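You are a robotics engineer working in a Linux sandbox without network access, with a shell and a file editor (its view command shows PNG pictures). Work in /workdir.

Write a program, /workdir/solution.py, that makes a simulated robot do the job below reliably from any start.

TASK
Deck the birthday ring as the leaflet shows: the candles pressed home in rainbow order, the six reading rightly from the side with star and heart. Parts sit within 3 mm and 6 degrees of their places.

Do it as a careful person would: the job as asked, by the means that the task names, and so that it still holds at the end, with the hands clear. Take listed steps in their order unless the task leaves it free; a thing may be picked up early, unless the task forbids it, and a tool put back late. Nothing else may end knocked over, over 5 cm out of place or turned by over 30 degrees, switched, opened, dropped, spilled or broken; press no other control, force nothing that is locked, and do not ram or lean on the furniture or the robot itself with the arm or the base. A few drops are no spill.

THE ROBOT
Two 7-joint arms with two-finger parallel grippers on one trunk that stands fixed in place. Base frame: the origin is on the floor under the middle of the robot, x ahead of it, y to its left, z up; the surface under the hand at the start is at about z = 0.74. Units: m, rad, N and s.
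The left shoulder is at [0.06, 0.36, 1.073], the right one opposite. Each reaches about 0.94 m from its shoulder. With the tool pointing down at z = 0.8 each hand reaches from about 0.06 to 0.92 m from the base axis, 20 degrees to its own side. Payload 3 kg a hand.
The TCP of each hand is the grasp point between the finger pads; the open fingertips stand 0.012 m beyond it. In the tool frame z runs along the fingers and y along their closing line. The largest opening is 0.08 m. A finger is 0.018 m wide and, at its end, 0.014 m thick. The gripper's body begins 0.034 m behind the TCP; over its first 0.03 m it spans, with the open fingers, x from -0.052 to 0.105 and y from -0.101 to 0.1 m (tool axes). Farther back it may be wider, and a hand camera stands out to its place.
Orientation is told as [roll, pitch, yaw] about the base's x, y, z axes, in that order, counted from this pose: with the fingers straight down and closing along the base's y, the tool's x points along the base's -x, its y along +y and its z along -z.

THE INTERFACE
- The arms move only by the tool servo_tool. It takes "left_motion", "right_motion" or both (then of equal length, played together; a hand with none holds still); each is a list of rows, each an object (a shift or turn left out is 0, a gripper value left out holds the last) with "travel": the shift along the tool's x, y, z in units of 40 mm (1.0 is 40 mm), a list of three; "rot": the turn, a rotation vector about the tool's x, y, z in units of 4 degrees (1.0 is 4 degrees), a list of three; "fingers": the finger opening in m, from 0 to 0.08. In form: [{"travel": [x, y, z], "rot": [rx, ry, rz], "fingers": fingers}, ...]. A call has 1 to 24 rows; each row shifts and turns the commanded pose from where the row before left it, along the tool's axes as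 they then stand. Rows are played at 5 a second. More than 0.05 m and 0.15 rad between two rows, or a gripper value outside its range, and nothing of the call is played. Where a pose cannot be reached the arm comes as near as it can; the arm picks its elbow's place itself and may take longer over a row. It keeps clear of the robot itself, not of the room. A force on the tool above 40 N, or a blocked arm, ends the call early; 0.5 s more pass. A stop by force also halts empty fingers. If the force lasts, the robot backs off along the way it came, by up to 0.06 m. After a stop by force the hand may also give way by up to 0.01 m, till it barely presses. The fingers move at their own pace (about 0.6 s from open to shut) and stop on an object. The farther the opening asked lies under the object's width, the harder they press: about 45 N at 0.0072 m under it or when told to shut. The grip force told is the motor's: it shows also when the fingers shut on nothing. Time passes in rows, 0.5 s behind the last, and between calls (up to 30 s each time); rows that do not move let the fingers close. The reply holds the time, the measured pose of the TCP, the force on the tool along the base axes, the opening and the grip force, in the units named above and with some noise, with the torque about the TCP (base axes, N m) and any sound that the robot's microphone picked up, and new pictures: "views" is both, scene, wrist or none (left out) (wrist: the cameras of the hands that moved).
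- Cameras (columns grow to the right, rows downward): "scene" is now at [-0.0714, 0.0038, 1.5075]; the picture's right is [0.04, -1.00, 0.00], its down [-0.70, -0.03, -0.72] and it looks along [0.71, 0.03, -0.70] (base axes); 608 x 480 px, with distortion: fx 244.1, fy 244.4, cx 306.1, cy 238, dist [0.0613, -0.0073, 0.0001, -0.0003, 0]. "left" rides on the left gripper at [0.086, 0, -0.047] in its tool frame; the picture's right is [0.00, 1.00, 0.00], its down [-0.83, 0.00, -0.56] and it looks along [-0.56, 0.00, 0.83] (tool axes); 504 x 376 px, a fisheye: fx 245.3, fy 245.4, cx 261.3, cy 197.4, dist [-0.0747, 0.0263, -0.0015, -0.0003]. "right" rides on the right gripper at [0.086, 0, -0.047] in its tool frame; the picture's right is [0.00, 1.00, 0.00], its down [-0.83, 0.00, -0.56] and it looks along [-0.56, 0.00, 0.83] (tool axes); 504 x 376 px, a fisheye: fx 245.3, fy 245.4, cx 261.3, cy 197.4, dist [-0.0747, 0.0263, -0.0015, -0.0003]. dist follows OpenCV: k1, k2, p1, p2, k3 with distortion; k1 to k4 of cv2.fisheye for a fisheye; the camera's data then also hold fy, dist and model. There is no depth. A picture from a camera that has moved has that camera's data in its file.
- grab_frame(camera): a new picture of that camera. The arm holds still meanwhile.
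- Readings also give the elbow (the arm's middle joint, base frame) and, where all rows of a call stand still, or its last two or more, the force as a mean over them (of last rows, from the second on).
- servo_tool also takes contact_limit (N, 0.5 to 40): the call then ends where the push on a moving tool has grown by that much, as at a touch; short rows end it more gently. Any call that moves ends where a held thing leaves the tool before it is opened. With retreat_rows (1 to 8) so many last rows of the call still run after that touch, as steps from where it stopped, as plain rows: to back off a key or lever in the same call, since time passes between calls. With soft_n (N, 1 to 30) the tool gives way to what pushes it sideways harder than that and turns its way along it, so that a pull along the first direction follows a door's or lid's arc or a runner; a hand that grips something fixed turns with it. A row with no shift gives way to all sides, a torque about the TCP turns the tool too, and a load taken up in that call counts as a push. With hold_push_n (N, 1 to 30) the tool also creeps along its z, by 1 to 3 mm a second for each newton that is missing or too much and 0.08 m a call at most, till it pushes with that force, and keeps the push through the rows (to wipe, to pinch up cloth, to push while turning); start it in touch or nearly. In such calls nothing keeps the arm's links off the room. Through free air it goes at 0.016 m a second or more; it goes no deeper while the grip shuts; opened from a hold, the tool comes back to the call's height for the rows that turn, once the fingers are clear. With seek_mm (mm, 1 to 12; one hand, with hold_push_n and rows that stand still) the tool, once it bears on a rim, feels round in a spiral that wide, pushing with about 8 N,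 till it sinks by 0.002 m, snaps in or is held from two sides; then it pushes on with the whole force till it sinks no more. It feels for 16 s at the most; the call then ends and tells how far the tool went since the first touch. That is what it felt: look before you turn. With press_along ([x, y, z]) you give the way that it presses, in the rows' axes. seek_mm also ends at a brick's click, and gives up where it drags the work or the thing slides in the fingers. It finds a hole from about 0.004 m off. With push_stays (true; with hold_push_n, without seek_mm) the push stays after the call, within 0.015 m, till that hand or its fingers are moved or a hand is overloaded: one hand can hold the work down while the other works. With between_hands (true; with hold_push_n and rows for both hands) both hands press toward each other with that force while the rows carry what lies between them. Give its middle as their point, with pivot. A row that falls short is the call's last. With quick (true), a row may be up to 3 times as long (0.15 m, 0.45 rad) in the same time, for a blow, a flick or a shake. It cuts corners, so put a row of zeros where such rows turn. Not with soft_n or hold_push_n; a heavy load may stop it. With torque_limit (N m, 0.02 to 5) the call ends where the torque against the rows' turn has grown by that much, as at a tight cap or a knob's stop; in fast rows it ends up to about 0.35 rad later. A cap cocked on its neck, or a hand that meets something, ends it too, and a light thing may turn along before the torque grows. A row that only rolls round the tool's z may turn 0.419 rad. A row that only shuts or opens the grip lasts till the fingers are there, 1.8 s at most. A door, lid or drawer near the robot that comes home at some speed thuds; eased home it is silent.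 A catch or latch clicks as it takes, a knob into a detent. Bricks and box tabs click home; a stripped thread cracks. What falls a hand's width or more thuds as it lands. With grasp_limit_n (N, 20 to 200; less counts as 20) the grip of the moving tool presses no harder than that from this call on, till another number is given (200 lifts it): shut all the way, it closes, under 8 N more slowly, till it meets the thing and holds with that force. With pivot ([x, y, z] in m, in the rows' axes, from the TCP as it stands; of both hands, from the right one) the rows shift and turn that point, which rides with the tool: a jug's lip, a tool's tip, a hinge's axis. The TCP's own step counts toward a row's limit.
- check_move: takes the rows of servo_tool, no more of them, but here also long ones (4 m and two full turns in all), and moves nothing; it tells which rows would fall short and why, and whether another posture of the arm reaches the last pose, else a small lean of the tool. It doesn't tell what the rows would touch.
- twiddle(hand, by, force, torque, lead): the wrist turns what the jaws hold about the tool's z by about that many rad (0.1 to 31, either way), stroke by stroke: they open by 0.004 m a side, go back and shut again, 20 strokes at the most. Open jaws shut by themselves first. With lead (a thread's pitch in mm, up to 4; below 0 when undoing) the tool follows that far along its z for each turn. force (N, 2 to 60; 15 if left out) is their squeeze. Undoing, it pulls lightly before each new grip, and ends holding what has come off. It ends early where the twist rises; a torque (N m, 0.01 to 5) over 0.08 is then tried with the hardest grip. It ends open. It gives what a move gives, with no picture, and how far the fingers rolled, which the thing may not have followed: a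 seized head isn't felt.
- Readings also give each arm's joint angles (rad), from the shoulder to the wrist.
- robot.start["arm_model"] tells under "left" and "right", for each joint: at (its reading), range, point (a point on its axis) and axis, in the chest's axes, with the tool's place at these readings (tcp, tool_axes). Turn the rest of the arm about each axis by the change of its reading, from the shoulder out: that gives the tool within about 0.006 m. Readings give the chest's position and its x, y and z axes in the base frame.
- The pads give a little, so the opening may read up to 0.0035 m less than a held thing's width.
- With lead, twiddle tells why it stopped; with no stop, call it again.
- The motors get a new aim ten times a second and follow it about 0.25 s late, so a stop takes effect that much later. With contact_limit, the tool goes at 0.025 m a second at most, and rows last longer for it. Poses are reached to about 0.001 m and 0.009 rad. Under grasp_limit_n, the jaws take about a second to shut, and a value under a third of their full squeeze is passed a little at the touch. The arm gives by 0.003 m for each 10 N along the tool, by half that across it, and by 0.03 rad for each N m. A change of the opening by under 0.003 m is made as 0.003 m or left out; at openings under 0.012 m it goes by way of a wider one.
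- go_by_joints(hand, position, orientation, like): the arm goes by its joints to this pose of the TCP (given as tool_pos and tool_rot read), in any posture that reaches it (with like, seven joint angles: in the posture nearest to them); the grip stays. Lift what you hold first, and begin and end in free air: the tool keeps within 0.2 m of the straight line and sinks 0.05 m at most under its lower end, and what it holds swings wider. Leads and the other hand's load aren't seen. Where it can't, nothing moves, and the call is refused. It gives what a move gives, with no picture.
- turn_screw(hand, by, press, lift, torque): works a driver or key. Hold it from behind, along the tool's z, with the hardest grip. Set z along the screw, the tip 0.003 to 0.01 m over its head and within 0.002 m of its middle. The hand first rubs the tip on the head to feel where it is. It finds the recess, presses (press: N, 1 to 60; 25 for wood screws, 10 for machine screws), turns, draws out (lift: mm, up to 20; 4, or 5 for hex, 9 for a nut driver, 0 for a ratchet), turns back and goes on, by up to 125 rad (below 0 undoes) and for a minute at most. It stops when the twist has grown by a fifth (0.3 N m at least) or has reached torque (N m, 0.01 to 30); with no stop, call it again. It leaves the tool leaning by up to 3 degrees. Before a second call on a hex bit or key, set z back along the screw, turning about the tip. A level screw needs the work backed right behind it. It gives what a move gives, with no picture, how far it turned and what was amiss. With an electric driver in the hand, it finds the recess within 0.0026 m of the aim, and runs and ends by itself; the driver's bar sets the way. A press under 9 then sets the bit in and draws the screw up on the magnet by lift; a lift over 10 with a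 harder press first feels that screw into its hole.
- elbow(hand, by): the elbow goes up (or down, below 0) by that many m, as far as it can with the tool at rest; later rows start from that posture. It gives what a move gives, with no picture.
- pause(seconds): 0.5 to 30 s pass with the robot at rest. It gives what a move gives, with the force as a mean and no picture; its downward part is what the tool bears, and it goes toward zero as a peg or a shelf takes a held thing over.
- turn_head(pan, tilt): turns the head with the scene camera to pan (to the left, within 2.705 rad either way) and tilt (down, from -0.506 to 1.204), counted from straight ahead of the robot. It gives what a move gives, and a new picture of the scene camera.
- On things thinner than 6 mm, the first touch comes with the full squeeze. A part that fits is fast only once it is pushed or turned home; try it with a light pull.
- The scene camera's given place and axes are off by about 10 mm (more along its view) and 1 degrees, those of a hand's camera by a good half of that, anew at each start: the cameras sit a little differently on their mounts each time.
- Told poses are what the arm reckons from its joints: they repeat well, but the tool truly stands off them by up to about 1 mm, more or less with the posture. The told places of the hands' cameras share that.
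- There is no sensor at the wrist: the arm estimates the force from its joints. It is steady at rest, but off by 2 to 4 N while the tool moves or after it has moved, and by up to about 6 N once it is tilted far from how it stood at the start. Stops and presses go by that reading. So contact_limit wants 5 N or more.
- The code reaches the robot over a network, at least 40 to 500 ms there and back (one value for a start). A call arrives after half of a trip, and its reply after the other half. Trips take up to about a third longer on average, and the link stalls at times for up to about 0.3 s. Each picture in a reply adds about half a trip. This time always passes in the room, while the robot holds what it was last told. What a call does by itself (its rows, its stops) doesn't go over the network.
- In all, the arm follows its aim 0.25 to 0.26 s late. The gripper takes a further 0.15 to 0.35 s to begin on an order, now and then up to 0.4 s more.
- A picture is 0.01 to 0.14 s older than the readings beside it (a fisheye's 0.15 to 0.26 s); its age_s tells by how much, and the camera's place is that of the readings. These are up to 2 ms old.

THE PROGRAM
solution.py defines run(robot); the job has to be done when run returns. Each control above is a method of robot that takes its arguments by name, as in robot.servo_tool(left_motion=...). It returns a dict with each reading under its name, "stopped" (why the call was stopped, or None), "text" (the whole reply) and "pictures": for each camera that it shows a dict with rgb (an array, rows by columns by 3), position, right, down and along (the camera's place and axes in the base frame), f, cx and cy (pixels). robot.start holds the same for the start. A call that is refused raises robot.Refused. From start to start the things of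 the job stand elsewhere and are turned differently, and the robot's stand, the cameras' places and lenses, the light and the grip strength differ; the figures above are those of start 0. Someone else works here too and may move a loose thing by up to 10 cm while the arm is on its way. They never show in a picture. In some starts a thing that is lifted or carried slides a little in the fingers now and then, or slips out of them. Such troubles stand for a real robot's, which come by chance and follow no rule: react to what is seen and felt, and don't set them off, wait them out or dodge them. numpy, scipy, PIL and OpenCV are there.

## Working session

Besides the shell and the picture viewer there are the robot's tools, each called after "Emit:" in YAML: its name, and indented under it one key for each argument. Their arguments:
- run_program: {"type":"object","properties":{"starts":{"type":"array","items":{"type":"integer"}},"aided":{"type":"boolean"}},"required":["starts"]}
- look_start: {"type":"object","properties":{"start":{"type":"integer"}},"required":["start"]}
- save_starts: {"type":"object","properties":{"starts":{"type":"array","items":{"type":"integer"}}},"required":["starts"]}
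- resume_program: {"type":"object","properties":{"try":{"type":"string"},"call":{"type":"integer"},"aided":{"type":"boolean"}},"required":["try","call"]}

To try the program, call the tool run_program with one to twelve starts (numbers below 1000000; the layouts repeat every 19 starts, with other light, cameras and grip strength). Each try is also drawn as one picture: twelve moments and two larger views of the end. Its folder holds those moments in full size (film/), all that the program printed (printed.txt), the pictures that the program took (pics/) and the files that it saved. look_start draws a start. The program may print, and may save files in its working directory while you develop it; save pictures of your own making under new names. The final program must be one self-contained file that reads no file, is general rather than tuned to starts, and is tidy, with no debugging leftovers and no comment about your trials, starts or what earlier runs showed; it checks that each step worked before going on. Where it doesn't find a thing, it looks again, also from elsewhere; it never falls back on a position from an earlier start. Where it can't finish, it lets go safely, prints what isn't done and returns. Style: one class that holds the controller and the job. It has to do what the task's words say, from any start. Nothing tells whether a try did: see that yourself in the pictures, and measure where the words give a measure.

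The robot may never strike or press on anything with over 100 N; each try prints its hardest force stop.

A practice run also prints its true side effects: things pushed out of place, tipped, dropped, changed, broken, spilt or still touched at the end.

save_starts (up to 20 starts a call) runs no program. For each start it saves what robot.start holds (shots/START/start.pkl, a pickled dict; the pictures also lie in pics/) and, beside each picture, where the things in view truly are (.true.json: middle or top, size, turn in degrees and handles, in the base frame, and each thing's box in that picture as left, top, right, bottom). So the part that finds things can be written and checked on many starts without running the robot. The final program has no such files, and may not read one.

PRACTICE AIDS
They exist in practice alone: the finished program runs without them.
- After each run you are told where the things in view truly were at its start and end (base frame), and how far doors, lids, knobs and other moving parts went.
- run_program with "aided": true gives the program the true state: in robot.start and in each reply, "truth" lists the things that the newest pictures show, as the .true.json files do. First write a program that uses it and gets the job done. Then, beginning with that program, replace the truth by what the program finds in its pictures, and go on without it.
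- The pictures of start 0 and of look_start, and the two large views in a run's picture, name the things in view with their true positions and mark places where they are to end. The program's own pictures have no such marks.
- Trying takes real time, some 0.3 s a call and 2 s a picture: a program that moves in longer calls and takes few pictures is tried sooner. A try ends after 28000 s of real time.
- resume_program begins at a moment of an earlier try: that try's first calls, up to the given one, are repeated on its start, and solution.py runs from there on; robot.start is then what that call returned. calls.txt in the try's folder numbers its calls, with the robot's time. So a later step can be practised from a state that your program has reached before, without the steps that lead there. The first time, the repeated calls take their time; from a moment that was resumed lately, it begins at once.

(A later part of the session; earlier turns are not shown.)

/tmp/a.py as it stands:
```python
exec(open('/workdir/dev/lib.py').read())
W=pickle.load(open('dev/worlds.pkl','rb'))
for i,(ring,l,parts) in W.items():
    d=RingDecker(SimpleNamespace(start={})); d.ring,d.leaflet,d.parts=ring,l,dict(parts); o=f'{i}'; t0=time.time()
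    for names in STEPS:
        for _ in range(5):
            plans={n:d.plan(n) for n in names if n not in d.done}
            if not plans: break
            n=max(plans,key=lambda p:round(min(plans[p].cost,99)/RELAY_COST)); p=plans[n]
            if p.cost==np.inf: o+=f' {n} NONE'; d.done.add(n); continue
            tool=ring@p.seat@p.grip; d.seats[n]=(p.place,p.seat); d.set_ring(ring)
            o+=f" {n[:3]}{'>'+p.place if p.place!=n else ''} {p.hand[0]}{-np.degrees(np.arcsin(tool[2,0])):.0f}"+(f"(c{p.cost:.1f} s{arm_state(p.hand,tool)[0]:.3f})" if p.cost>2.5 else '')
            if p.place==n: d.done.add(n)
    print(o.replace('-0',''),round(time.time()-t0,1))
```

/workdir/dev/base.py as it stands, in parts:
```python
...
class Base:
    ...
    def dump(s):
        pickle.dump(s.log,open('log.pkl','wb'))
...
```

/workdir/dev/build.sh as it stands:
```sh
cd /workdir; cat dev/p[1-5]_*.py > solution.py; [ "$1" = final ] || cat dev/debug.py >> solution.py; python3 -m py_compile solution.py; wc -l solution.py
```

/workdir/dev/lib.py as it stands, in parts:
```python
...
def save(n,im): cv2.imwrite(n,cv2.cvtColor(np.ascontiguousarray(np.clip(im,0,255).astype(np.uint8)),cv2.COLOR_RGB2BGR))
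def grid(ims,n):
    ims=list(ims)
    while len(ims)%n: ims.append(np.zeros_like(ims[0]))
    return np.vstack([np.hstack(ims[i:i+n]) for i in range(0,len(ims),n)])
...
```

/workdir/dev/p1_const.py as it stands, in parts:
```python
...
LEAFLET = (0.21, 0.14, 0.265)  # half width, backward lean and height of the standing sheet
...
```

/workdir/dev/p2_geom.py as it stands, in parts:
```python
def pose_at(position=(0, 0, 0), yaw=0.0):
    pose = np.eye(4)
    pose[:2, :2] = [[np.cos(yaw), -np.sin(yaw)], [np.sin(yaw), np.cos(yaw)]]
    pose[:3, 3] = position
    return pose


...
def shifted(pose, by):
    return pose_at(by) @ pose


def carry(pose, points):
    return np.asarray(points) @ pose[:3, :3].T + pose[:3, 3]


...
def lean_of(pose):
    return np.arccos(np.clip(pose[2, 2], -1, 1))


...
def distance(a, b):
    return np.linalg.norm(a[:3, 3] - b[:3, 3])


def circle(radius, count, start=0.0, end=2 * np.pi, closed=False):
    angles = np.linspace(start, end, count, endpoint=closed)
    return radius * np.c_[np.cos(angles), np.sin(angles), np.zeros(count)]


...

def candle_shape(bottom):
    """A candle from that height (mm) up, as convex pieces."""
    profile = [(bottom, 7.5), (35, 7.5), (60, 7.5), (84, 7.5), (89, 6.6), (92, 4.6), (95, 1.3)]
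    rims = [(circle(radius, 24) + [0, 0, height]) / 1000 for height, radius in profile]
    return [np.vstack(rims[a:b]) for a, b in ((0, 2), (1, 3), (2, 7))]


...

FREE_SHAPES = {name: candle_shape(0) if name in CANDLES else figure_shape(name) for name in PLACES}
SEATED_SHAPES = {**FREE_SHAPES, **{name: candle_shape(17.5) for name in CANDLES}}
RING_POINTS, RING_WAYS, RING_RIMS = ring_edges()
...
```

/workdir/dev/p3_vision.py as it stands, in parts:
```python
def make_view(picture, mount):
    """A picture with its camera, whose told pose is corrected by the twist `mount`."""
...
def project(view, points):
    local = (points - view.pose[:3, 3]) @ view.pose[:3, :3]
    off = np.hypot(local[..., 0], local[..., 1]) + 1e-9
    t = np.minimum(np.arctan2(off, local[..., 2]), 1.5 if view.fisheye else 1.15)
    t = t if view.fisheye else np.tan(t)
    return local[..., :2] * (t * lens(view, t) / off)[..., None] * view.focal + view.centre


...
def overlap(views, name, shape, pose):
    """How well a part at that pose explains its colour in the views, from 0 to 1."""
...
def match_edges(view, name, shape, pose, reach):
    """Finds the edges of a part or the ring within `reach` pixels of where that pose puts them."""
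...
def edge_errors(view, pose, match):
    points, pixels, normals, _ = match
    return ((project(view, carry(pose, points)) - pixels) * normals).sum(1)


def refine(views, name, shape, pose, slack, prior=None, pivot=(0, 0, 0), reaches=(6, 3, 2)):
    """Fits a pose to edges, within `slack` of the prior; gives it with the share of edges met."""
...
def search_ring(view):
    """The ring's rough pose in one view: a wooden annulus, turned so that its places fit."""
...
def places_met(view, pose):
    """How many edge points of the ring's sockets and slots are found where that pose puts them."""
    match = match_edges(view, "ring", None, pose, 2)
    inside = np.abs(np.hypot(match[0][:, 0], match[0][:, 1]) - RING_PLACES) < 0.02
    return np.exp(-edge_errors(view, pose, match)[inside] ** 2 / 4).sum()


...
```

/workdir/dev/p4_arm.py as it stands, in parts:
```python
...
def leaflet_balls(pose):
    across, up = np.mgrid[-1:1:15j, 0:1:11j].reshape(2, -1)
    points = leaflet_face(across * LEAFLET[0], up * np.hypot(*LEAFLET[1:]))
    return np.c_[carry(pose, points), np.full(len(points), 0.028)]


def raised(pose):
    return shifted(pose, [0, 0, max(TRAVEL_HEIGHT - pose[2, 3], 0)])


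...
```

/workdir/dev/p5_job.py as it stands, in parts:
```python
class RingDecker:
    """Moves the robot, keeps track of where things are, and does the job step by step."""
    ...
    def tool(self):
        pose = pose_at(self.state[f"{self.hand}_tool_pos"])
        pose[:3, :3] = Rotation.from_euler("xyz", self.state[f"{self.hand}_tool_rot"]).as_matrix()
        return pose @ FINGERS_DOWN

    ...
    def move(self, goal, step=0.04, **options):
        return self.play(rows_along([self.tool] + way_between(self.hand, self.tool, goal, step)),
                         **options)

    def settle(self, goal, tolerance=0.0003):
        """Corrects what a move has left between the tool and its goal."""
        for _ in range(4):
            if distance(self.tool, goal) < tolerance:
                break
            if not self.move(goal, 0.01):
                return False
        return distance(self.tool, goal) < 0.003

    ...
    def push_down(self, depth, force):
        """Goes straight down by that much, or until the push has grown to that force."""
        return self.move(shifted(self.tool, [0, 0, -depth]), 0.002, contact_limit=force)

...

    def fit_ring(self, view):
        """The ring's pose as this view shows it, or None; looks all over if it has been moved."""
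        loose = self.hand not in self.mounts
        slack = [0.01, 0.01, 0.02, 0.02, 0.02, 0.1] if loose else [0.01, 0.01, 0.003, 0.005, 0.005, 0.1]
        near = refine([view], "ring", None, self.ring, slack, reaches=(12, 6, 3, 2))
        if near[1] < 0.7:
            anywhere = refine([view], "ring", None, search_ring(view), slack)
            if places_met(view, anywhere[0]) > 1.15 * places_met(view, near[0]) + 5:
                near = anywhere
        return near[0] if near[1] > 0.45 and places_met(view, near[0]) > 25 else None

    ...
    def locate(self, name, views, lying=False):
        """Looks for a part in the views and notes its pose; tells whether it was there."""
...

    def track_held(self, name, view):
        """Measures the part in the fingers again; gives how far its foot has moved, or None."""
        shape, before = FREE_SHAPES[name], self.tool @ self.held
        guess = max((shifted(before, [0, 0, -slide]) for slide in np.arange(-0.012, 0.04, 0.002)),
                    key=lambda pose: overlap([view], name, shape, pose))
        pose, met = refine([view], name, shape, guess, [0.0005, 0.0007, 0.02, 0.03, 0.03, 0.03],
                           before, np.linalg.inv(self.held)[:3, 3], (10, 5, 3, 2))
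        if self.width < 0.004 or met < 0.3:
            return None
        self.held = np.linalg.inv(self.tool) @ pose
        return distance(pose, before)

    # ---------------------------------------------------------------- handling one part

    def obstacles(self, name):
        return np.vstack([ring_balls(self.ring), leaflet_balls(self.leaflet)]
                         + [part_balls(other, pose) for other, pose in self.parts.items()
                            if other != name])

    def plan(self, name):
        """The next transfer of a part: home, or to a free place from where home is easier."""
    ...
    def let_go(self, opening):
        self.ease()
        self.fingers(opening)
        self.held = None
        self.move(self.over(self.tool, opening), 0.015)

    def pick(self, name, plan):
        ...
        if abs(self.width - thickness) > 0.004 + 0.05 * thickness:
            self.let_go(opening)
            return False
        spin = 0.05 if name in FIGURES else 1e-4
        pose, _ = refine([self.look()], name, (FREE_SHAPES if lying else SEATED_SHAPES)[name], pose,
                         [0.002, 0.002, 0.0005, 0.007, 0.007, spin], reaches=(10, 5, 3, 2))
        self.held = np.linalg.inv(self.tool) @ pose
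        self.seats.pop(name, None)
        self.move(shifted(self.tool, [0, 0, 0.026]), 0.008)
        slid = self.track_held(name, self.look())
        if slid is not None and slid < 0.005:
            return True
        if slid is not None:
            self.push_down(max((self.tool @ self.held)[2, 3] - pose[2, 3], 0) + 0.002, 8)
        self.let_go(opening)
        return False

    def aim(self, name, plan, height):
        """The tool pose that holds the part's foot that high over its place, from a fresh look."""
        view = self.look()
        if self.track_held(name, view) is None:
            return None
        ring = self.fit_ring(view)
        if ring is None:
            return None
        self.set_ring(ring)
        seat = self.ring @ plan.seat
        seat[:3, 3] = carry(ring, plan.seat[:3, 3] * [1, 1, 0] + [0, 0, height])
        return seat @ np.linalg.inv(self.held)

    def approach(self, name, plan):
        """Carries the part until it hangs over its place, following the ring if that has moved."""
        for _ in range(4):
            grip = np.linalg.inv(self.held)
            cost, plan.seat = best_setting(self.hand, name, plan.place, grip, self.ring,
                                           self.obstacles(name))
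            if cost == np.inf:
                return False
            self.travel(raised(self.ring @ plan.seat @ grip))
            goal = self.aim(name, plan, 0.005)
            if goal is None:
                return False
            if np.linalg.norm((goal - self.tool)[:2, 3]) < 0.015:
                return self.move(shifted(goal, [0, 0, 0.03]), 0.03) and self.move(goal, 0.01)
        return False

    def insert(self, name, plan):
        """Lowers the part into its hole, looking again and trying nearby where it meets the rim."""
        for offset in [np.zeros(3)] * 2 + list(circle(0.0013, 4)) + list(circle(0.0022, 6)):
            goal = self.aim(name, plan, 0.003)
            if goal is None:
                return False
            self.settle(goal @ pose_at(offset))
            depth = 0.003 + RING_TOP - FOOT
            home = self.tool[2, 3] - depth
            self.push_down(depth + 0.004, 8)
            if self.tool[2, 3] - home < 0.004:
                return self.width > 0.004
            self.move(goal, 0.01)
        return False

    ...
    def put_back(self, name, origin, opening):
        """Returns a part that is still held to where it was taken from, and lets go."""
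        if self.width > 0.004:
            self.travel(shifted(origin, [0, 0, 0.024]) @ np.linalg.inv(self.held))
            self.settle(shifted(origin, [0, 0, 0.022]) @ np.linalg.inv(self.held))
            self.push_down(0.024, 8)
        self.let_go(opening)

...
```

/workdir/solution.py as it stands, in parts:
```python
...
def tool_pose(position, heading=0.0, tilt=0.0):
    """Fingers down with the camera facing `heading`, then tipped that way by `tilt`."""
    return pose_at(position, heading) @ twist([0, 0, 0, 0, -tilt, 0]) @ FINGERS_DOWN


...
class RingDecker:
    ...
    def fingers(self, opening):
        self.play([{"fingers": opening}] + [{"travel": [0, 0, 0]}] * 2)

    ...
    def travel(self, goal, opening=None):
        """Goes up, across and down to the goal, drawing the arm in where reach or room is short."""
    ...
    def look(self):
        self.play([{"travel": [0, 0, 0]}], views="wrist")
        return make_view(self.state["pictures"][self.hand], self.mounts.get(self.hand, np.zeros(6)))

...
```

```bash
cd /workdir && cat > /tmp/b.py <<'E'
exec(open('/workdir/dev/lib.py').read())
L=pickle.load(open('runs/010_start2/log.pkl','rb'))
for e in L:
    if e['held'] is None: continue
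    d=RingDecker(SimpleNamespace(start=e['reply'])); d.hand=e['hand']; p=d.tool@e['held']
    ts=[t for t in e['reply']['truth'] if np.linalg.norm(np.array(t['centre'])-carry(p,[0,0,.045]))<0.02]
    for t in ts:
        loc=carry(np.linalg.inv(d.tool),t['centre'])*1000
        print(e['n'],e['hand'][0],t['name'][-6:],'tilt',t['tilt'],'tool lean %.1f'%(180-np.degrees(lean_of(d.tool))),'belief lean %.1f'%np.degrees(lean_of(p)),loc.round(1),(carry(e['held'],[0,0,.0475])*1000).round(1),t['size'],t['foot_top_z'])
E
python3 /tmp/b.py
```

```text
14 l er six tilt 1 tool lean 4.7 belief lean 0.9 [-0.1  0.  25.5] [ 2.1 -0.4 28.3] [0.05, 0.008, 0.102] [0.776, 0.878]
15 l er six tilt 0 tool lean 4.5 belief lean 0.1 [ 0.6  0.1 25.1] [ 1.8 -0.  28.4] [0.05, 0.008, 0.102] [0.883, 0.985]
16 l er six tilt 0 tool lean 4.5 belief lean 0.1 [-0.5 -0.3 25.4] [ 1.7 -0.5 28.7] [0.05, 0.008, 0.102] [0.769, 0.871]
20 r candle tilt 0 tool lean 0.4 belief lean 0.2 [-0.9  0.5 26.8] [-0.1  0.5 26.4] [0.015, 0.015, 0.095] [0.776, 0.871]
21 r candle tilt 1 tool lean 1.2 belief lean 0.2 [-0.9  0.2 26.4] [-0.8  0.6 25.5] [0.015, 0.015, 0.095] [0.886, 0.981]
22 r candle tilt 2 tool lean 1.5 belief lean 0.1 [-0.4 -0.2 26.8] [-0.8  0.3 25.6] [0.015, 0.015, 0.095] [0.771, 0.866]
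26 l candle tilt 0 tool lean 0.2 belief lean 0.2 [-0.9  0.1 26.7] [ 1.6 -0.2 26.3] [0.015, 0.015, 0.095] [0.776, 0.871]
27 l candle tilt 2 tool lean 1.9 belief lean 0.2 [-0.2  0.4 26.4] [ 0.3 -0.4 26. ] [0.015, 0.015, 0.095] [0.886, 0.982]
28 l candle tilt 2 tool lean 2.0 belief lean 0.3 [-0.9  0.2 26.6] [-0.3 -0.5 25.9] [0.015, 0.015, 0.095] [0.769, 0.865]
29 l candle tilt 2 tool lean 1.8 belief lean 0.2 [-0.9 -0.1 26.7] [-0.3 -0.4 26.6] [0.015, 0.015, 0.095] [0.768, 0.864]
33 r candle tilt 0 tool lean 0.3 belief lean 0.3 [-1.  -0.4 27.1] [-0.1 -0.  26.6] [0.015, 0.015, 0.095] [0.776, 0.871]
34 r candle tilt 1 tool lean 1.5 belief lean 0.2 [-0.6  0.1 26.6] [-1.   0.3 26.5] [0.015, 0.015, 0.095] [0.886, 0.981]
35 r candle tilt 2 tool lean 1.9 belief lean 0.3 [-0.7 -0.4 26.4] [-0.9  0.4 26.5] [0.015, 0.015, 0.095] [0.771, 0.866]
39 l candle tilt 0 tool lean 5.0 belief lean 0.1 [ 0.8 -0.2 26.6] [ 2.2 -0.1 27.1] [0.015, 0.015, 0.095] [0.776, 0.871]
40 l candle tilt 1 tool lean 3.7 belief lean 0.2 [ 1.4  0.1 27.4] [ 1.5 -0.3 27.2] [0.015, 0.015, 0.095] [0.885, 0.98]
41 l candle tilt 2 tool lean 3.3 belief lean 0.1 [ 0.9 -0.1 26.6] [ 1.4 -0.3 27.3] [0.015, 0.015, 0.095] [0.771, 0.866]
45 l candle tilt 0 tool lean 0.2 belief lean 0.2 [-1.7 -0.  27.4] [ 0.2 -0.5 26.8] [0.015, 0.015, 0.095] [0.776, 0.871]
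46 l candle tilt 1 tool lean 1.2 belief lean 0.1 [-1.8 -0.4 26.7] [-0.3 -0.1 26.7] [0.015, 0.015, 0.095] [0.885, 0.98]
47 l candle tilt 2 tool lean 1.7 belief lean 0.2 [-1.3  0.6 26.7] [-0.6 -0.1 26.4] [0.015, 0.015, 0.095] [0.771, 0.867]
48 l candle tilt 2 tool lean 1.2 belief lean 0.3 [-1.4 -0.1 26.6] [-0.2  0.1 26.7] [0.015, 0.015, 0.095] [0.769, 0.864]
49 l candle tilt 2 tool lean 1.1 belief lean 0.3 [-2.  -0.1 26.8] [-0.3  0.1 26.4] [0.015, 0.015, 0.095] [0.768, 0.864]
50 l candle tilt 2 tool lean 1.6 belief lean 0.2 [-1.1  0.2 27. ] [-0.4 -0.1 26.6] [0.015, 0.015, 0.095] [0.768, 0.864]
54 l candle tilt 0 tool lean 0.3 belief lean 0.3 [-2.2  0.  25.3] [-0.4 -0.4 25.9] [0.015, 0.015, 0.095] [0.776, 0.871]
55 l candle tilt 1 tool lean 1.6 belief lean 0.2 [-2.1 -0.  25.8] [-1.4  0.2 26. ] [0.015, 0.015, 0.095] [0.886, 0.982]
56 l candle tilt 2 tool lean 2.1 belief lean 0.3 [-1.6 -0.1 25.5] [-1.4  0.2 25.7] [0.015, 0.015, 0.095] [0.771, 0.867]
57 l candle tilt 1 tool lean 1.5 belief lean 0.1 [-2.1  0.4 25.5] [-1.5 -0.1 25.4] [0.015, 0.015, 0.095] [0.768, 0.863]
58 l candle tilt 2 tool lean 1.5 belief lean 0.1 [-1.2  0.5 25.9] [-1.5  0.  25.8] [0.015, 0.015, 0.095] [0.768, 0.864]
59 l candle tilt 1 tool lean 0.9 belief lean 0.2 [-0.9 -0.3 25.9] [-1.2 -0.1 25.6] [0.015, 0.015, 0.095] [0.768, 0.864]
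60 l candle tilt 2 tool lean 0.9 belief lean 0.1 [-1.7  0.  25.4] [-1.2 -0.3 25.9] [0.015, 0.015, 0.095] [0.769, 0.865]
64 l  heart tilt 0 tool lean 4.6 belief lean 0.1 [ 1.6  0.3 25.1] [ 1.3 -0.1  9.7] [0.054, 0.008, 0.066] [0.776, 0.842]
65 l  heart tilt 1 tool lean 4.1 belief lean 0.4 [ 1.5  0.5 25.4] [ 1.4 -0.2 10. ] [0.054, 0.008, 0.066] [0.901, 0.967]
66 l  heart tilt 0 tool lean 4.5 belief lean 0.2 [ 2.1  0.6 24.8] [ 1.5 -0.3  9.3] [0.054, 0.008, 0.066] [0.77, 0.836]
70 l n star tilt 0 tool lean 0.2 belief lean 0.4 [-0.8 -0.1 23.4] [-0.5  0.1 10.6] [0.051, 0.008, 0.071] [0.776, 0.847]
71 l n star tilt 1 tool lean 0.4 belief lean 0.2 [-0.9  0.2 22.7] [-0.6 -0.3 10.5] [0.051, 0.008, 0.071] [0.902, 0.973]
72 l n star tilt 1 tool lean 0.8 belief lean 0.1 [-1.1  0.  23.2] [-0.7 -0.3 10.7] [0.051, 0.008, 0.071] [0.77, 0.842]
```

```bash
cd /workdir && grep -n "^ *~" runs/010_start2/trace.txt | awk '{print NR": "$0}' | grep -n "pic2[01] " | cut -c1-150; sed -n '60,72p' runs/010_start2/calls.txt; cat dev/p[1-5]_*.py > solution.py; cat >> solution.py <<'E'

def run(robot):
    import pickle
    d=RingDecker(robot); d.hand='right'; log=[]
    d.travel(tool_pose([0.42,-0.15,0.812],0.0,0.5)); d.fingers(0.08)
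    d.travel(tool_pose([0.42,-0.15,0.93],0.0,0)); d.look(); log.append(dict(d.state))
    c=[t for t in d.state['truth'] if t['name']=='birthday candle' and t['centre'][2]<0.77]; print(c)
    p=np.array(c[0]['centre'])
    for h in (0,0.8,1.57,-0.8):
        d.travel(tool_pose(p+[0.03*np.cos(h),0.03*np.sin(h),0.04],h,0)); d.look(); log.append(dict(d.state))
    print([t for t in d.state['truth'] if t['name']=='birthday candle' and t['centre'][2]<0.77])
    pickle.dump(log,open('log.pkl','wb'))
E
```

```text
59:59: 133:  ~1 r <623.8 -219.1 849.8 y-119.9 l0.4> F[0.6, 1.9, -0.8] w0.0149 t111 pic20  
61:61: 139:  ~1 r <627.2 25.7 960.4 y-82.9 l1.2> F[-1.1, 1.9, 1.1] w0.0149 t115 pic21  
60 111.3 s servo_tool
61 114.0 s servo_tool
62 114.8 s servo_tool
63 116.0 s servo_tool
64 117.4 s servo_tool
65 118.2 s servo_tool
66 119.2 s servo_tool
67 119.9 s servo_tool
68 120.7 s servo_tool
69 121.5 s servo_tool
70 124.6 s servo_tool
71 126.3 s servo_tool
72 127.7 s servo_tool
```

Emit:
resume_program:
  try: "010_start2"
  call: 60
  aided: true

```text
start 2: the program ran to its end; ended at 143 s after 13 calls; force stops 0; side effects: none; picture: runs/011_start2/film.png
truly, at the start (base frame, m): birthday ring middle [0.56, 0.1, 0.753], turned -98.0 degrees; number six middle [0.641, 0.389, 0.801], turned -26.0 degrees; wooden star middle [0.62, 0.344, 0.785], turned -26.0 degrees; wooden heart middle [0.663, 0.434, 0.783], turned -26.0 degrees; birthday candle middle [0.609, -0.171, 0.797], turned -72.0 degrees; birthday candle middle [0.567, -0.237, 0.797], turned -72.0 degrees; birthday candle middle [0.536, -0.142, 0.797], turned -72.0 degrees; birthday candle middle [0.624, -0.219, 0.797], turned -72.0 degrees; birthday candle middle [0.552, -0.19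, 0.797], turned -72.0 degrees; birthday candle middle [0.593, -0.124, 0.797], turned -72.0 degrees; candle block middle [0.58, -0.18, 0.754], turned -72.0 degrees; figure holder middle [0.641, 0.389, 0.753], turned -116.0 degrees; leaflet middle [0.891, 0.125, 0.873], turned -85.0 degrees
truly, at the end (base frame, m): birthday ring middle [0.56, 0.1, 0.753], turned -98.0 degrees; number six middle [0.659, 0.086, 0.801], turned -98.0 degrees; wooden star middle [0.619, 0.344, 0.785], turned -26.0 degrees; wooden heart middle [0.662, 0.434, 0.783], turned -26.0 degrees; birthday candle middle [0.609, -0.171, 0.797], turned -72.0 degrees; birthday candle middle [0.567, -0.237, 0.797], turned -72.0 degrees; birthday candle middle [0.536, -0.142, 0.797], turned -72.0 degrees; birthday candle middle [0.407, -0.15, 0.748], turned -89.0 degrees; birthday candle middle [0.552, -0.19, 0.797], turned -72.0 degrees; birthday candle middle [0.593, -0.124, 0.797], turned -72.0 degrees; candle block middle [0.58, -0.18, 0.754], turned -72.0 degrees; figure holder middle [0.641, 0.389, 0.753], turned -116.0 degrees
[{'name': 'birthday candle', 'centre': [0.407, -0.15, 0.748], 'size': [0.015, 0.015, 0.095], 'yaw': -89.0, 'tilt': 90, 'foot_top_z': [0.737, 0.758]}]
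[{'name': 'birthday candle', 'centre': [0.407, -0.15, 0.748], 'size': [0.015, 0.015, 0.095], 'yaw': -89.0, 'tilt': 90, 'foot_top_z': [0.737, 0.758]}]
```

```bash
cd /workdir && cat > /tmp/b.py <<'E'
exec(open('/workdir/dev/lib.py').read())
L0=pickle.load(open('runs/010_start2/log.pkl','rb')); mount=L0[4]['mount']
L=pickle.load(open('runs/011_start2/log.pkl','rb'))
vs=[make_view(e['pictures']['right'],mount) for e in L]
d=RingDecker(SimpleNamespace(start={})); t=time.time()
print(d.locate('green',vs[:1],True),d.parts,time.time()-t)
print(d.locate('green',vs[1:],True),d.parts,time.time()-t); p=d.parts['green']
ims=[]
for v in vs[1:]:
    c=project(v,carry(p,[0,0,0.005])).astype(int); x0,y0=max(c[0]-40,0),max(c[1]-40,0)
    ims.append(cv2.resize(v.rgb[y0:y0+80,x0:x0+80],(400,400),interpolation=cv2.INTER_CUBIC))
save('v/a.png',grid(ims,4))
E
python3 /tmp/b.py
```

```text
True {'green': array([[ 0.03,  0.02, -1.  ,  0.45],
       [ 0.  , -1.  , -0.02, -0.15],
       [-1.  , -0.  , -0.03,  0.74],
       [ 0.  ,  0.  ,  0.  ,  1.  ]])} 0.0607755184173584
True {'green': array([[-0.01,  0.02, -1.  ,  0.45],
       [-0.  , -1.  , -0.02, -0.15],
       [-1.  , -0.  ,  0.01,  0.75],
       [ 0.  ,  0.  ,  0.  ,  1.  ]])} 0.6092662811279297
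```

View /workdir/v/a.png

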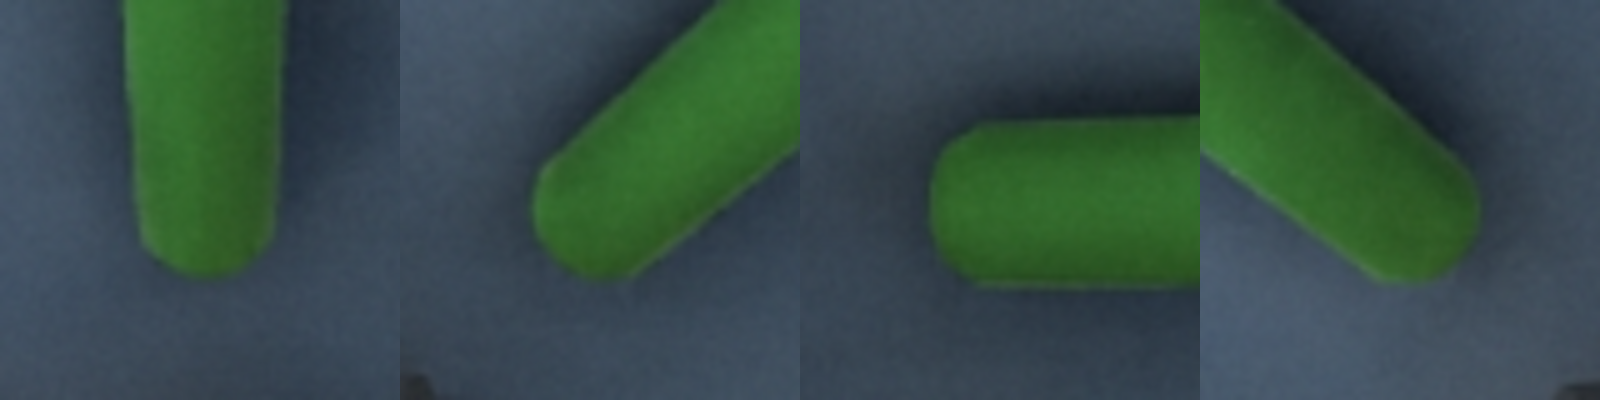

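```bash
cd /workdir && cat > /tmp/b.py <<'E'
exec(open('/workdir/dev/lib.py').read())
L0=pickle.load(open('runs/010_start2/log.pkl','rb')); mount=L0[4]['mount']
L=pickle.load(open('runs/011_start2/log.pkl','rb'))
vs=[make_view(e['pictures']['right'],mount) for e in L][1:]
d=RingDecker(SimpleNamespace(start={})); d.locate('green',vs,True); p=d.parts['green']
def shape(foot):
    profile = foot+[(35, 7.5), (60, 7.5), (84, 7.5), (89, 6.6), (92, 4.6), (95, 1.3)]
    rims = [(circle(radius, 24) + [0, 0, height]) / 1000 for height, radius in profile]; n=len(foot)
    return [np.vstack(rims[a:b]) for a, b in ((0, n+1), (n, n+2), (n+1, n+6))]
def rnd(r): return [(r-r*np.cos(a),7.5-r+r*np.sin(a)) for a in np.radians([0,30,60,90])]
cands={'sq':[(0,7.5)],'r3':rnd(3),'r4':rnd(4),'r5':rnd(5),'r6':rnd(6),'c2':[(0,5.5),(2,7.5)],'c3':[(0,4.5),(3,7.5)],'c4':[(0,3.5),(4,7.5)],'t':[(0,5),(4,7.5)]}
for k,f in cands.items():
    sh=shape(f); q,met=refine(vs,'green',sh,p,[.005]*3+[.2,.2,1e-4])
    E=[];P=[]
    for v in vs:
        m=match_edges(v,'green',sh,q,3); E+=list(edge_errors(v,q,m)); P+=list(m[0])
    E=np.array(E);P=np.array(P); 
    out=[]
    for n,name in ((20,'green'),(26,'yellow'),(33,'blue'),(39,'orange'),(45,'purple'),(54,'red')):
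        e=L0[n]; v=make_view(e['reply']['pictures'][e['hand']],e['mount']); dd=RingDecker(SimpleNamespace(start=e['reply'])); dd.hand=e['hand']; b=dd.tool@e['held']
        r,_=refine([v],name,sh,b,[.0005,.0007,.0001,.03,.03,.03],b,np.linalg.inv(e['held'])[:3,3],(10,5,3,2))
        out.append(((r[:3,3]-b[:3,3])@dd.tool[:3,:3]*1000)[:2].round(1).tolist())
    print(k,(carry(q,[0,0,.0475])*1000).round(1),'met %.2f foot mean %.2f sd %.2f side %.2f top %.2f'%(met,E[P[:,2]<.006].mean(),E[P[:,2]<.006].std(),E[(P[:,2]>.01)&(P[:,2]<.08)].mean(),E[P[:,2]>.086].mean()),out)
E
python3 /tmp/b.py
```

```text
sq [ 406.5 -149.4  748.1] met 0.87 foot mean 1.26 sd 0.77 side -0.20 top 0.18 [[-2.6, 0.1], [-3.0, -0.4], [-2.4, 0.3], [-1.7, -0.3], [-1.7, 0.4], [-2.4, 0.8]]
r3 [ 406.6 -149.4  748.2] met 0.96 foot mean -0.08 sd 0.56 side -0.19 top -0.02 [[-1.2, 0.1], [-1.6, -0.5], [-1.0, 0.3], [-0.4, -0.3], [-0.3, 0.3], [-1.0, 0.7]]
r4 [ 406.7 -149.4  748.2] met 0.92 foot mean -0.54 sd 0.71 side -0.19 top -0.09 [[-0.7, 0.1], [-1.2, -0.5], [-0.5, 0.3], [0.2, -0.3], [0.2, 0.3], [-0.5, 0.7]]
r5 [ 406.7 -149.4  748.2] met 0.90 foot mean -0.97 sd 0.88 side -0.18 top -0.10 [[-0.1, 0.1], [-0.6, -0.5], [0.0, 0.4], [0.8, -0.3], [0.7, 0.3], [0.0, 0.6]]
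r6 [ 406.7 -149.4  748.2] met 0.88 foot mean -1.97 sd 0.96 side -0.19 top -0.03 [[0.3, 0.1], [-0.1, -0.5], [0.5, 0.4], [1.2, -0.4], [1.2, 0.3], [0.6, 0.6]]
c2 [ 406.6 -149.4  748.1] met 0.95 foot mean 0.06 sd 0.63 side -0.19 top 0.01 [[-1.3, 0.1], [-1.8, -0.5], [-1.1, 0.3], [-0.6, -0.3], [-0.5, 0.3], [-1.1, 0.7]]
c3 [ 406.7 -149.4  748.2] met 0.92 foot mean -0.65 sd 0.93 side -0.19 top -0.06 [[-0.7, 0.1], [-1.2, -0.5], [-0.5, 0.3], [-0.1, -0.3], [0.2, 0.3], [-0.4, 0.7]]
c4 [ 406.7 -149.4  748.2] met 0.90 foot mean -1.57 sd 1.36 side -0.19 top -0.04 [[0.1, 0.1], [-0.6, -0.5], [0.1, 0.3], [0.6, -0.3], [0.9, 0.3], [0.3, 0.7]]
t [ 406.7 -149.4  748.2] met 0.92 foot mean -0.65 sd 0.68 side -0.17 top -0.13 [[-0.0, 0.1], [-0.6, -0.5], [0.1, 0.3], [0.6, -0.3], [0.9, 0.3], [0.2, 0.7]]
```

```bash
cd /workdir && python3 - <<'E'
import re
def sub(f,a,b):
    s=open(f).read(); assert s.count(a)==1,(f,a,s.count(a)); open(f,'w').write(s.replace(a,b))
sub('dev/p2_geom.py','''def candle_shape(bottom):
    """A candle from that height (mm) up, as convex pieces."""
    profile = [(bottom, 7.5), (35, 7.5), (60, 7.5), (84, 7.5), (89, 6.6), (92, 4.6), (95, 1.3)]
    rims = [(circle(radius, 24) + [0, 0, height]) / 1000 for height, radius in profile]
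    return [np.vstack(rims[a:b]) for a, b in ((0, 2), (1, 3), (2, 7))]
''','''def candle_shape(seated):
    """What shows of a candle, as convex pieces; its profile is given as height and radius in mm."""
    foot = [(16.2, 7.5)] if seated else [(0, 4.5), (0.4, 6), (1.5, 7.1), (3, 7.5)]
    pieces = [foot + [(35, 7.5)], [(35, 7.5), (60, 7.5)],
              [(60, 7.5), (84, 7.5), (89, 6.6), (92, 4.6), (95, 1.3)]]
    return [np.vstack([circle(radius, 24) + [0, 0, height] for height, radius in piece]) / 1000
            for piece in pieces]
''')
sub('dev/p2_geom.py','candle_shape(0)','candle_shape(False)')
sub('dev/p2_geom.py','candle_shape(17.5)','candle_shape(True)')
sub('dev/p4_arm.py','''    return np.c_[carry(pose, points), np.full(len(points), 0.028)]''','''    behind = 0.018 * np.array([LEAFLET[2], 0, -LEAFLET[1]]) / np.hypot(*LEAFLET[1:])
    return np.c_[carry(pose, points + behind), np.full(len(points), 0.031)]''')
sub('dev/p4_arm.py','''across * LEAFLET[0], up''','''across * (LEAFLET[0] - 0.012), up''')
s=open('dev/p5_job.py').read()
a=s.index('    def track_held'); b=s.index('    # ---------------------------------------------------------------- handling one part')
s=s[:a]+'''    def track_held(self, name, view, anywhere=True):
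        """Measures the part in the fingers again; gives how far its foot has moved, or None."""
        shape, before = FREE_SHAPES[name], self.tool @ self.held
        pinch = np.linalg.inv(self.held)[:3, 3]
        pose, met = refine([view], name, shape, before, [0.0006, 0.0006, 0.0002] + [0.006] * 3,
                           pivot=pinch, reaches=(4, 3, 2))
        if anywhere:
            guesses = [before @ pose_at([0, 0, -slide]) for slide in np.arange(-0.012, 0.04, 0.002)]
            guess = max(guesses, key=lambda guess: overlap([view], name, shape, guess))
            slid = refine([view], name, shape, guess, [0.0006, 0.0006, 0.02] + [0.03] * 3,
                          before, pinch, (10, 5, 3, 2))
            if overlap([view], name, shape, slid[0]) > overlap([view], name, shape, pose) + 0.02:
                pose, met = slid
        if self.width < 0.004 or met < 0.3:
            return None
        self.held = np.linalg.inv(self.tool) @ pose
        return distance(pose, before)

'''+s[b:]
s=s.replace('''        self.move(shifted(self.tool, [0, 0, 0.026]), 0.008)
        slid = self.track_held(name, self.look())
        if slid is not None and slid < 0.005:
            return True
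        if slid is not None:
            self.push_down(max((self.tool @ self.held)[2, 3] - pose[2, 3], 0) + 0.002, 8)
        self.let_go(opening)
        return False
''','''        self.move(raised(self.tool), 0.012)
        slid = self.track_held(name, self.look())
        if slid is not None and slid < 0.005:
            return True
        self.put_back(name, pose, opening)
        return False
''')
s=s.replace('''    def aim(self, name, plan, height):
        """The tool pose that holds the part's foot that high over its place, from a fresh look."""
        view = self.look()
        if self.track_held(name, view) is None:
            return None
        ring = self.fit_ring(view)
''','''    def aim(self, name, plan, height, anywhere):
        """The tool pose that holds the part's foot that high over its place, from a fresh look."""
        view = self.look()
        if self.track_held(name, view, anywhere) is None:
            return None
        ring = self.fit_ring(view, anywhere)
''')
s=s.replace('self.aim(name, plan, 0.005)','self.aim(name, plan, 0.005, True)').replace('self.aim(name, plan, 0.003)','self.aim(name, plan, 0.003, False)')
s=s.replace('''return self.move(shifted(goal, [0, 0, 0.03]), 0.03) and self.move(goal, 0.01)''','''self.move(shifted(goal, [0, 0, 0.03]), 0.03)
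                if self.move(goal, 0.005, contact_limit=8):
                    return True''')
s=s.replace('''    def fit_ring(self, view):''','''    def fit_ring(self, view, anywhere=True):''').replace('''        if near[1] < 0.7:
            anywhere = refine([view], "ring", None, search_ring(view), slack)
            if places_met(view, anywhere[0]) > 1.15 * places_met(view, near[0]) + 5:
                near = anywhere
        return near[0] if near[1] > 0.45 and''','''        if anywhere and near[1] < 0.7:
            other = refine([view], "ring", None, search_ring(view), slack)
            if places_met(view, other[0]) > 1.15 * places_met(view, near[0]) + 5:
                near = other
        return near[0] if near[1] > (0.45 if anywhere else 0.3) and''')
s=s.replace('tolerance=0.0003','tolerance=0.0005')
open('dev/p5_job.py','w').write(s)
E
sh dev/build.sh; python3 /tmp/a.py
```

```text
1179 solution.py
0 six l gre r yel l15 ora l20 blu r red l20(c2.8 s0.672) pur r10 hea l sta l5 0.6
1 six l5 gre>red r(c3.4 s0.654) gre l5 yel l10 blu l15 ora r5 pur r25(c2.7 s0.700) red r hea l5 sta l 1.4
2 six l5 gre r yel l blu r ora l5 pur l red l hea l5 sta l 0.5
3 six r10 gre r yel r blu r ora r pur r red r hea l sta l5 0.3
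4 six>heart l5(c4.2 s0.607) six r-5 gre r yel r10 ora r20 blu r red r20 pur r hea l sta l5 0.5
5 six l-5 gre r yel l blu l ora r pur l5 red r hea l sta l5 0.4
6 six r5 gre r yel r blu r ora r pur r red r hea r5 sta r 0.3
7 six l20 gre r10 yel r15 blu r ora r pur r5 red r5 hea l5 sta l10 0.5
8 six l-15 gre r yel r5 ora r20 blu r red r25(c2.8 s0.699) pur r5 sta l20 hea l5 0.6
9 six l5 gre r yel l blu r ora l pur r red l hea l5 sta l 0.4
10 six l5 gre r yel r blu r ora r pur r red r hea l5 sta l 0.3
11 six l-5 gre r yel l blu l5 ora r pur l red r hea l sta l5 0.3
12 six r-5 gre r yel r blu r ora r pur r red r hea l sta l5 0.4
13 six l10 gre r yel l10 blu r ora r5 pur r red r hea l5 sta l 0.5
14 six l-5 gre r yel r blu r ora r pur r red r10 star NONE hea l 0.5
15 six l gre r yel r blu r ora r5 pur r red r5 hea l sta l5 0.5
16 six l5 gre r yel r10 ora r20 blu r red r25 pur r5 hea l sta l5 0.4
17 six l10 gre r yel r blu r ora r pur r red r hea l5 sta l 0.5
18 six l-5 gre r yel r blu r ora r pur r5 red r5 hea l sta l5 0.3
```

Emit:
run_program:
  starts: [5,11]
  aided: true

```text
start 5: the program ran to its end; ended at 469 s after 235 calls; force stops 0; side effects: none; picture: runs/012_start5/film.png
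truly, at the start (base frame, m): birthday ring middle [0.674, 0.067, 0.753], turned 93.0 degrees; number six middle [0.67, 0.334, 0.801], turned 18.0 degrees; wooden star middle [0.685, 0.286, 0.785], turned 18.0 degrees; wooden heart middle [0.654, 0.382, 0.783], turned 18.0 degrees; birthday candle middle [0.642, -0.191, 0.797], turned -107.0 degrees; birthday candle middle [0.57, -0.221, 0.797], turned -107.0 degrees; birthday candle middle [0.599, -0.125, 0.797], turned -107.0 degrees; birthday candle middle [0.627, -0.239, 0.797], turned -107.0 degrees; birthday candle middle [0.584, -0.173, 0.797], turned -107.0 degrees; birthday candle middle [0.656, -0.143, 0.797], turned -107.0 degrees; candle block middle [0.613, -0.182, 0.754], turned -107.0 degrees; figure holder middle [0.67, 0.334, 0.753], turned -72.0 degrees
truly, at the end (base frame, m): birthday ring middle [0.674, 0.067, 0.753], turned 94.0 degrees; number six middle [0.574, 0.06, 0.801], turned 93.0 degrees; wooden star middle [0.77, 0.039, 0.785], turned -88.0 degrees; wooden heart middle [0.765, 0.107, 0.783], turned -86.0 degrees; birthday candle middle [0.729, -0.017, 0.798], turned -43.0 degrees; birthday candle middle [0.663, -0.033, 0.798], turned -70.0 degrees; birthday candle middle [0.601, -0.002, 0.798], turned -57.0 degrees; birthday candle middle [0.593, 0.126, 0.798], turned -117.0 degrees; birthday candle middle [0.65, 0.164, 0.798], turned -87.0 degrees; birthday candle middle [0.718, 0.156, 0.798], turned -102.0 degrees
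The ring is decked.
cpu 12 s

start 11: the program ran to its end; ended at 467 s after 262 calls; force stops 0; side effects: none; picture: runs/012_start11/film.png
truly, at the start (base frame, m): birthday ring middle [0.635, 0.073, 0.753], turned 89.0 degrees; number six middle [0.609, 0.376, 0.801], turned 12.0 degrees; wooden star middle [0.619, 0.327, 0.785], turned 12.0 degrees; wooden heart middle [0.598, 0.425, 0.783], turned 12.0 degrees; birthday candle middle [0.623, -0.203, 0.797], turned -72.0 degrees; birthday candle middle [0.581, -0.269, 0.797], turned -72.0 degrees; birthday candle middle [0.55, -0.173, 0.797], turned -72.0 degrees; birthday candle middle [0.638, -0.25, 0.797], turned -72.0 degrees; birthday candle middle [0.566, -0.221, 0.797], turned -72.0 degrees; birthday candle middle [0.607, -0.155, 0.797], turned -72.0 degrees; candle block middle [0.594, -0.212, 0.754], turned -72.0 degrees; figure holder middle [0.609, 0.376, 0.753], turned -78.0 degrees
truly, at the end (base frame, m): birthday ring middle [0.635, 0.074, 0.753], turned 89.0 degrees; number six middle [0.535, 0.075, 0.801], turned 90.0 degrees; wooden star middle [0.728, 0.038, 0.785], turned -89.0 degrees; wooden heart middle [0.729, 0.106, 0.783], turned -91.0 degrees; birthday candle middle [0.683, -0.014, 0.798], turned -13.0 degrees; birthday candle middle [0.615, -0.025, 0.798], turned -43.0 degrees; birthday candle middle [0.557, 0.011, 0.798], turned -43.0 degrees; birthday candle middle [0.559, 0.139, 0.798], turned -30.0 degrees; birthday candle middle [0.619, 0.172, 0.798], turned -58.0 degrees; birthday candle middle [0.686, 0.159, 0.798], turned -103.0 degrees; figure holder middle [0.609, 0.376, 0.753], turned -78.0 degrees
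! pick blue t208
! transfer blue t208
The ring is decked.
cpu 13 s
```

```bash
cd /workdir; cat > dev/summ.py <<'E'
"""One line per try: pushes needed per insertion, snaps, failures, plans."""
import sys,re,glob
for pat in sys.argv[1:]:
  for d in sorted(glob.glob('/workdir/runs/'+pat),key=lambda s:(s.split('/')[-1][:3],int(s.split('start')[-1]))):
    try: T=open(d+'/trace.txt').read().split('\n')
    except Exception: continue
    o=[];n=0;ins=False;top=0
    for l in T:
        s=l.strip()
        if s.startswith('TRANSFER'): cur=s.split()[1][:3]+':'+s.split('(')[1][0]; n=0; ex=''; pl=s.split()[3]; ex+='' if pl==s.split()[1] else '>'+pl
        if s.startswith('INSERT'): ins=True
        if s.startswith('insert'): ins=False
        if ins and s.startswith('aim'): n+=1
        if s.startswith('PUT_BACK'): ex+='B'
        if 'snap' in s: ex+='*'
        if 'left the tool' in s: ex+='DROP'
        if 'fall short' in s or 'fell short' in s: ex+='SHORT'
        if s.startswith('held') and s.split()[-1]!='None' and float(s.split()[-1])>0.0025: ex+='(slid%.0f)'%(1000*float(s.split()[-1]))
        if s.startswith('transfer'): o.append(cur+str(n)+ex+('' if s.endswith('True') else '!'))
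    print(d.split('/')[-1],' '.join(o))
E
python3 dev/summ.py '010*' '012*'; grep -n -A32 "TRANSFER blue" runs/012_start11/trace.txt | head -48 | cut -c1-190
```

```text
010_start2 six:l1 gre:r1* yel:l2(slid3)* blu:r1* ora:l1(slid7)* pur:l4* red:l5(slid3)* hea:l1 sta:l1
012_start5 six:l1 gre:r1* yel:l1* blu:l1* ora:r1* pur:l1* red:r1* hea:l1 sta:l1
012_start11 six:l1 gre:r1* yel:l1* blu:l0(slid22)B! blu:l1* ora:r1* pur:l1* red:r1* hea:l1 sta:l1
230:TRANSFER blue plan(left blue 0.2)
231- PICK blue plan(left blue 0.2)
232-  ~12 l <565.2 -222.7 877.7 y134.8 l4.7> F[0.9, -1.0, 0.5] w0.0318 t186   
233-  ~1 l <564.7 -222.1 876.7 y134.8 l4.7> F[1.8, -0.1, 0.0] w0.0318 t187 pic30  
234-    fit blue <565.2 -219.9 750.0 y0.0 l0.0> met 0.77
235-  locate blue (np.False_,) True <565.2 -219.9 750.0 y0.0 l0.0>
236-  ~1 l <565.6 -220.0 876.9 y135.2 l5.0> F[2.4, -0.3, -0.3] w0.0318 t188   
237-  ~11 l <564.6 -219.5 824.1 y134.9 l5.3> F[0.6, 0.3, 0.7] w0.0318 t191 {'contact_limit': 8}  
238-  ~3 l <564.6 -219.4 824.0 y134.9 l5.3> F[0.7, 0.2, 0.7] w0.0149 t192   
239-  ~1 l <564.6 -219.4 824.0 y134.9 l5.3> F[0.7, 0.5, 0.6] w0.0149 t193 pic31  
240-    fit blue <565.5 -220.3 750.4 y-0.0 l0.0> met 0.82
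241-  ~12 l <564.2 -218.4 960.0 y134.9 l5.3> F[0.4, -0.5, -0.9] w0.0130 t196   
242-  ~1 l <564.3 -218.3 959.7 y134.9 l5.3> F[0.2, -0.5, 0.0] w0.0130 t197 pic32  
243-    fit blue <564.8 -219.4 886.0 y-0.0 l0.2> met 0.48
244-    fit blue <565.0 -219.7 864.1 y-0.1 l0.3> met 0.76
245-  held <7.3 -0.5 95.4 y134.9 l5.2> moved 0.02199
246-  PUT_BACK blue <565.5 -220.3 750.4 y-0.0 l0.0> 0.032
247-   ~5 l <564.6 -220.3 871.0 y134.9 l5.4> F[1.7, 0.3, -0.7] w0.0130 t199   
248-   ~1 l <564.3 -219.2 867.1 y134.9 l4.9> F[-0.3, -0.6, 0.1] w0.0130 t200   
249-   ~1 l <564.7 -218.8 867.5 y135.3 l4.9> F[-0.5, 0.5, -0.2] w0.0130 t200   
250-   ~1 l <565.0 -220.1 869.5 y134.9 l5.6> F[0.1, 1.5, -1.9] w0.0130 t201   
251-   ~1 l <563.9 -219.1 867.2 y135.0 l4.8> F[1.0, -0.1, 0.2] w0.0130 t202   
252-   ~13 l <564.3 -218.5 846.0 y135.0 l4.8> F[-0.1, 2.2, 5.0] w0.0130 t205 {'contact_limit': 8}  
253-   ~3 l <563.4 -218.8 844.2 y135.0 l4.8> F[0.7, 1.8, 0.5] w0.0319 t206   
254-   ~3 l <563.3 -218.6 876.2 y135.0 l4.8> F[1.0, -1.4, 0.1] w0.0319 t208   
255-  put_back blue -> None
256- pick blue -> False
257-transfer blue -> False
258-FIND [blue] [[0.563, -0.219, 0.876],[0.565, -0.22, 0.75]]
259- ~24 l <359.7 560.4 1059.7 y-162.8 l0.1> F[0.3, -2.0, 0.9] w0.0796 t213   
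260- ~11 r <526.4 -201.6 959.2 y155.5 l0.1> F[-1.9, -1.2, -0.7] w0.0796 t216   
261- ~1 r <526.4 -202.4 959.4 y155.5 l0.1> F[-1.2, -0.5, -1.0] w0.0796 t217 pic33  
262- ~13 r <541.0 -252.3 961.0 y-124.3 l0.3> F[-0.4, -1.4, -0.9] w0.0796 t220   
--
269:TRANSFER blue plan(left blue 0.2)
270- PICK blue plan(left blue 0.2)
271-  ~11 r <360.1 -559.0 1058.6 y162.9 l0.3> F[-2.1, -0.2, 0.5] w0.0796 t224   
272-  ~24 l <566.3 -221.3 878.4 y135.0 l5.4> F[1.1, 1.0, 0.8] w0.0324 t230   
273-  ~1 l <566.1 -221.2 877.2 y135.0 l5.3> F[-0.1, 1.7, 0.4] w0.0324 t230 pic35  
274-    fit blue <565.5 -219.7 749.8 y0.0 l0.1> met 0.78
275-  locate blue (np.False_,) True <565.5 -219.7 749.8 y0.0 l0.1>
276-  ~1 l <565.1 -219.4 877.5 y135.0 l5.4> F[0.6, 0.7, 0.5] w0.0324 t231   
277-  ~1 l <565.0 -219.5 876.5 y135.0 l4.6> F[1.9, -0.3, 0.8] w0.0324 t232   
278-  ~11 l <566.0 -219.6 823.7 y135.0 l5.3> F[-0.4, 0.1, 1.5] w0.0324 t235 {'contact_limit': 8}  
279-  ~3 l <566.0 -219.4 823.7 y135.0 l5.3> F[-0.5, 0.2, 1.3] w0.0149 t236   
280-  ~1 l <566.0 -219.4 823.7 y135.0 l5.3> F[-0.4, -0.1, 1.5] w0.0149 t237 pic36  
281-    fit blue <566.1 -219.5 750.3 y0.0 l0.3> met 0.74
282-  ~12 l <564.7 -219.4 959.7 y135.0 l5.3> F[0.1, -0.8, 0.3] w0.0149 t240   
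```

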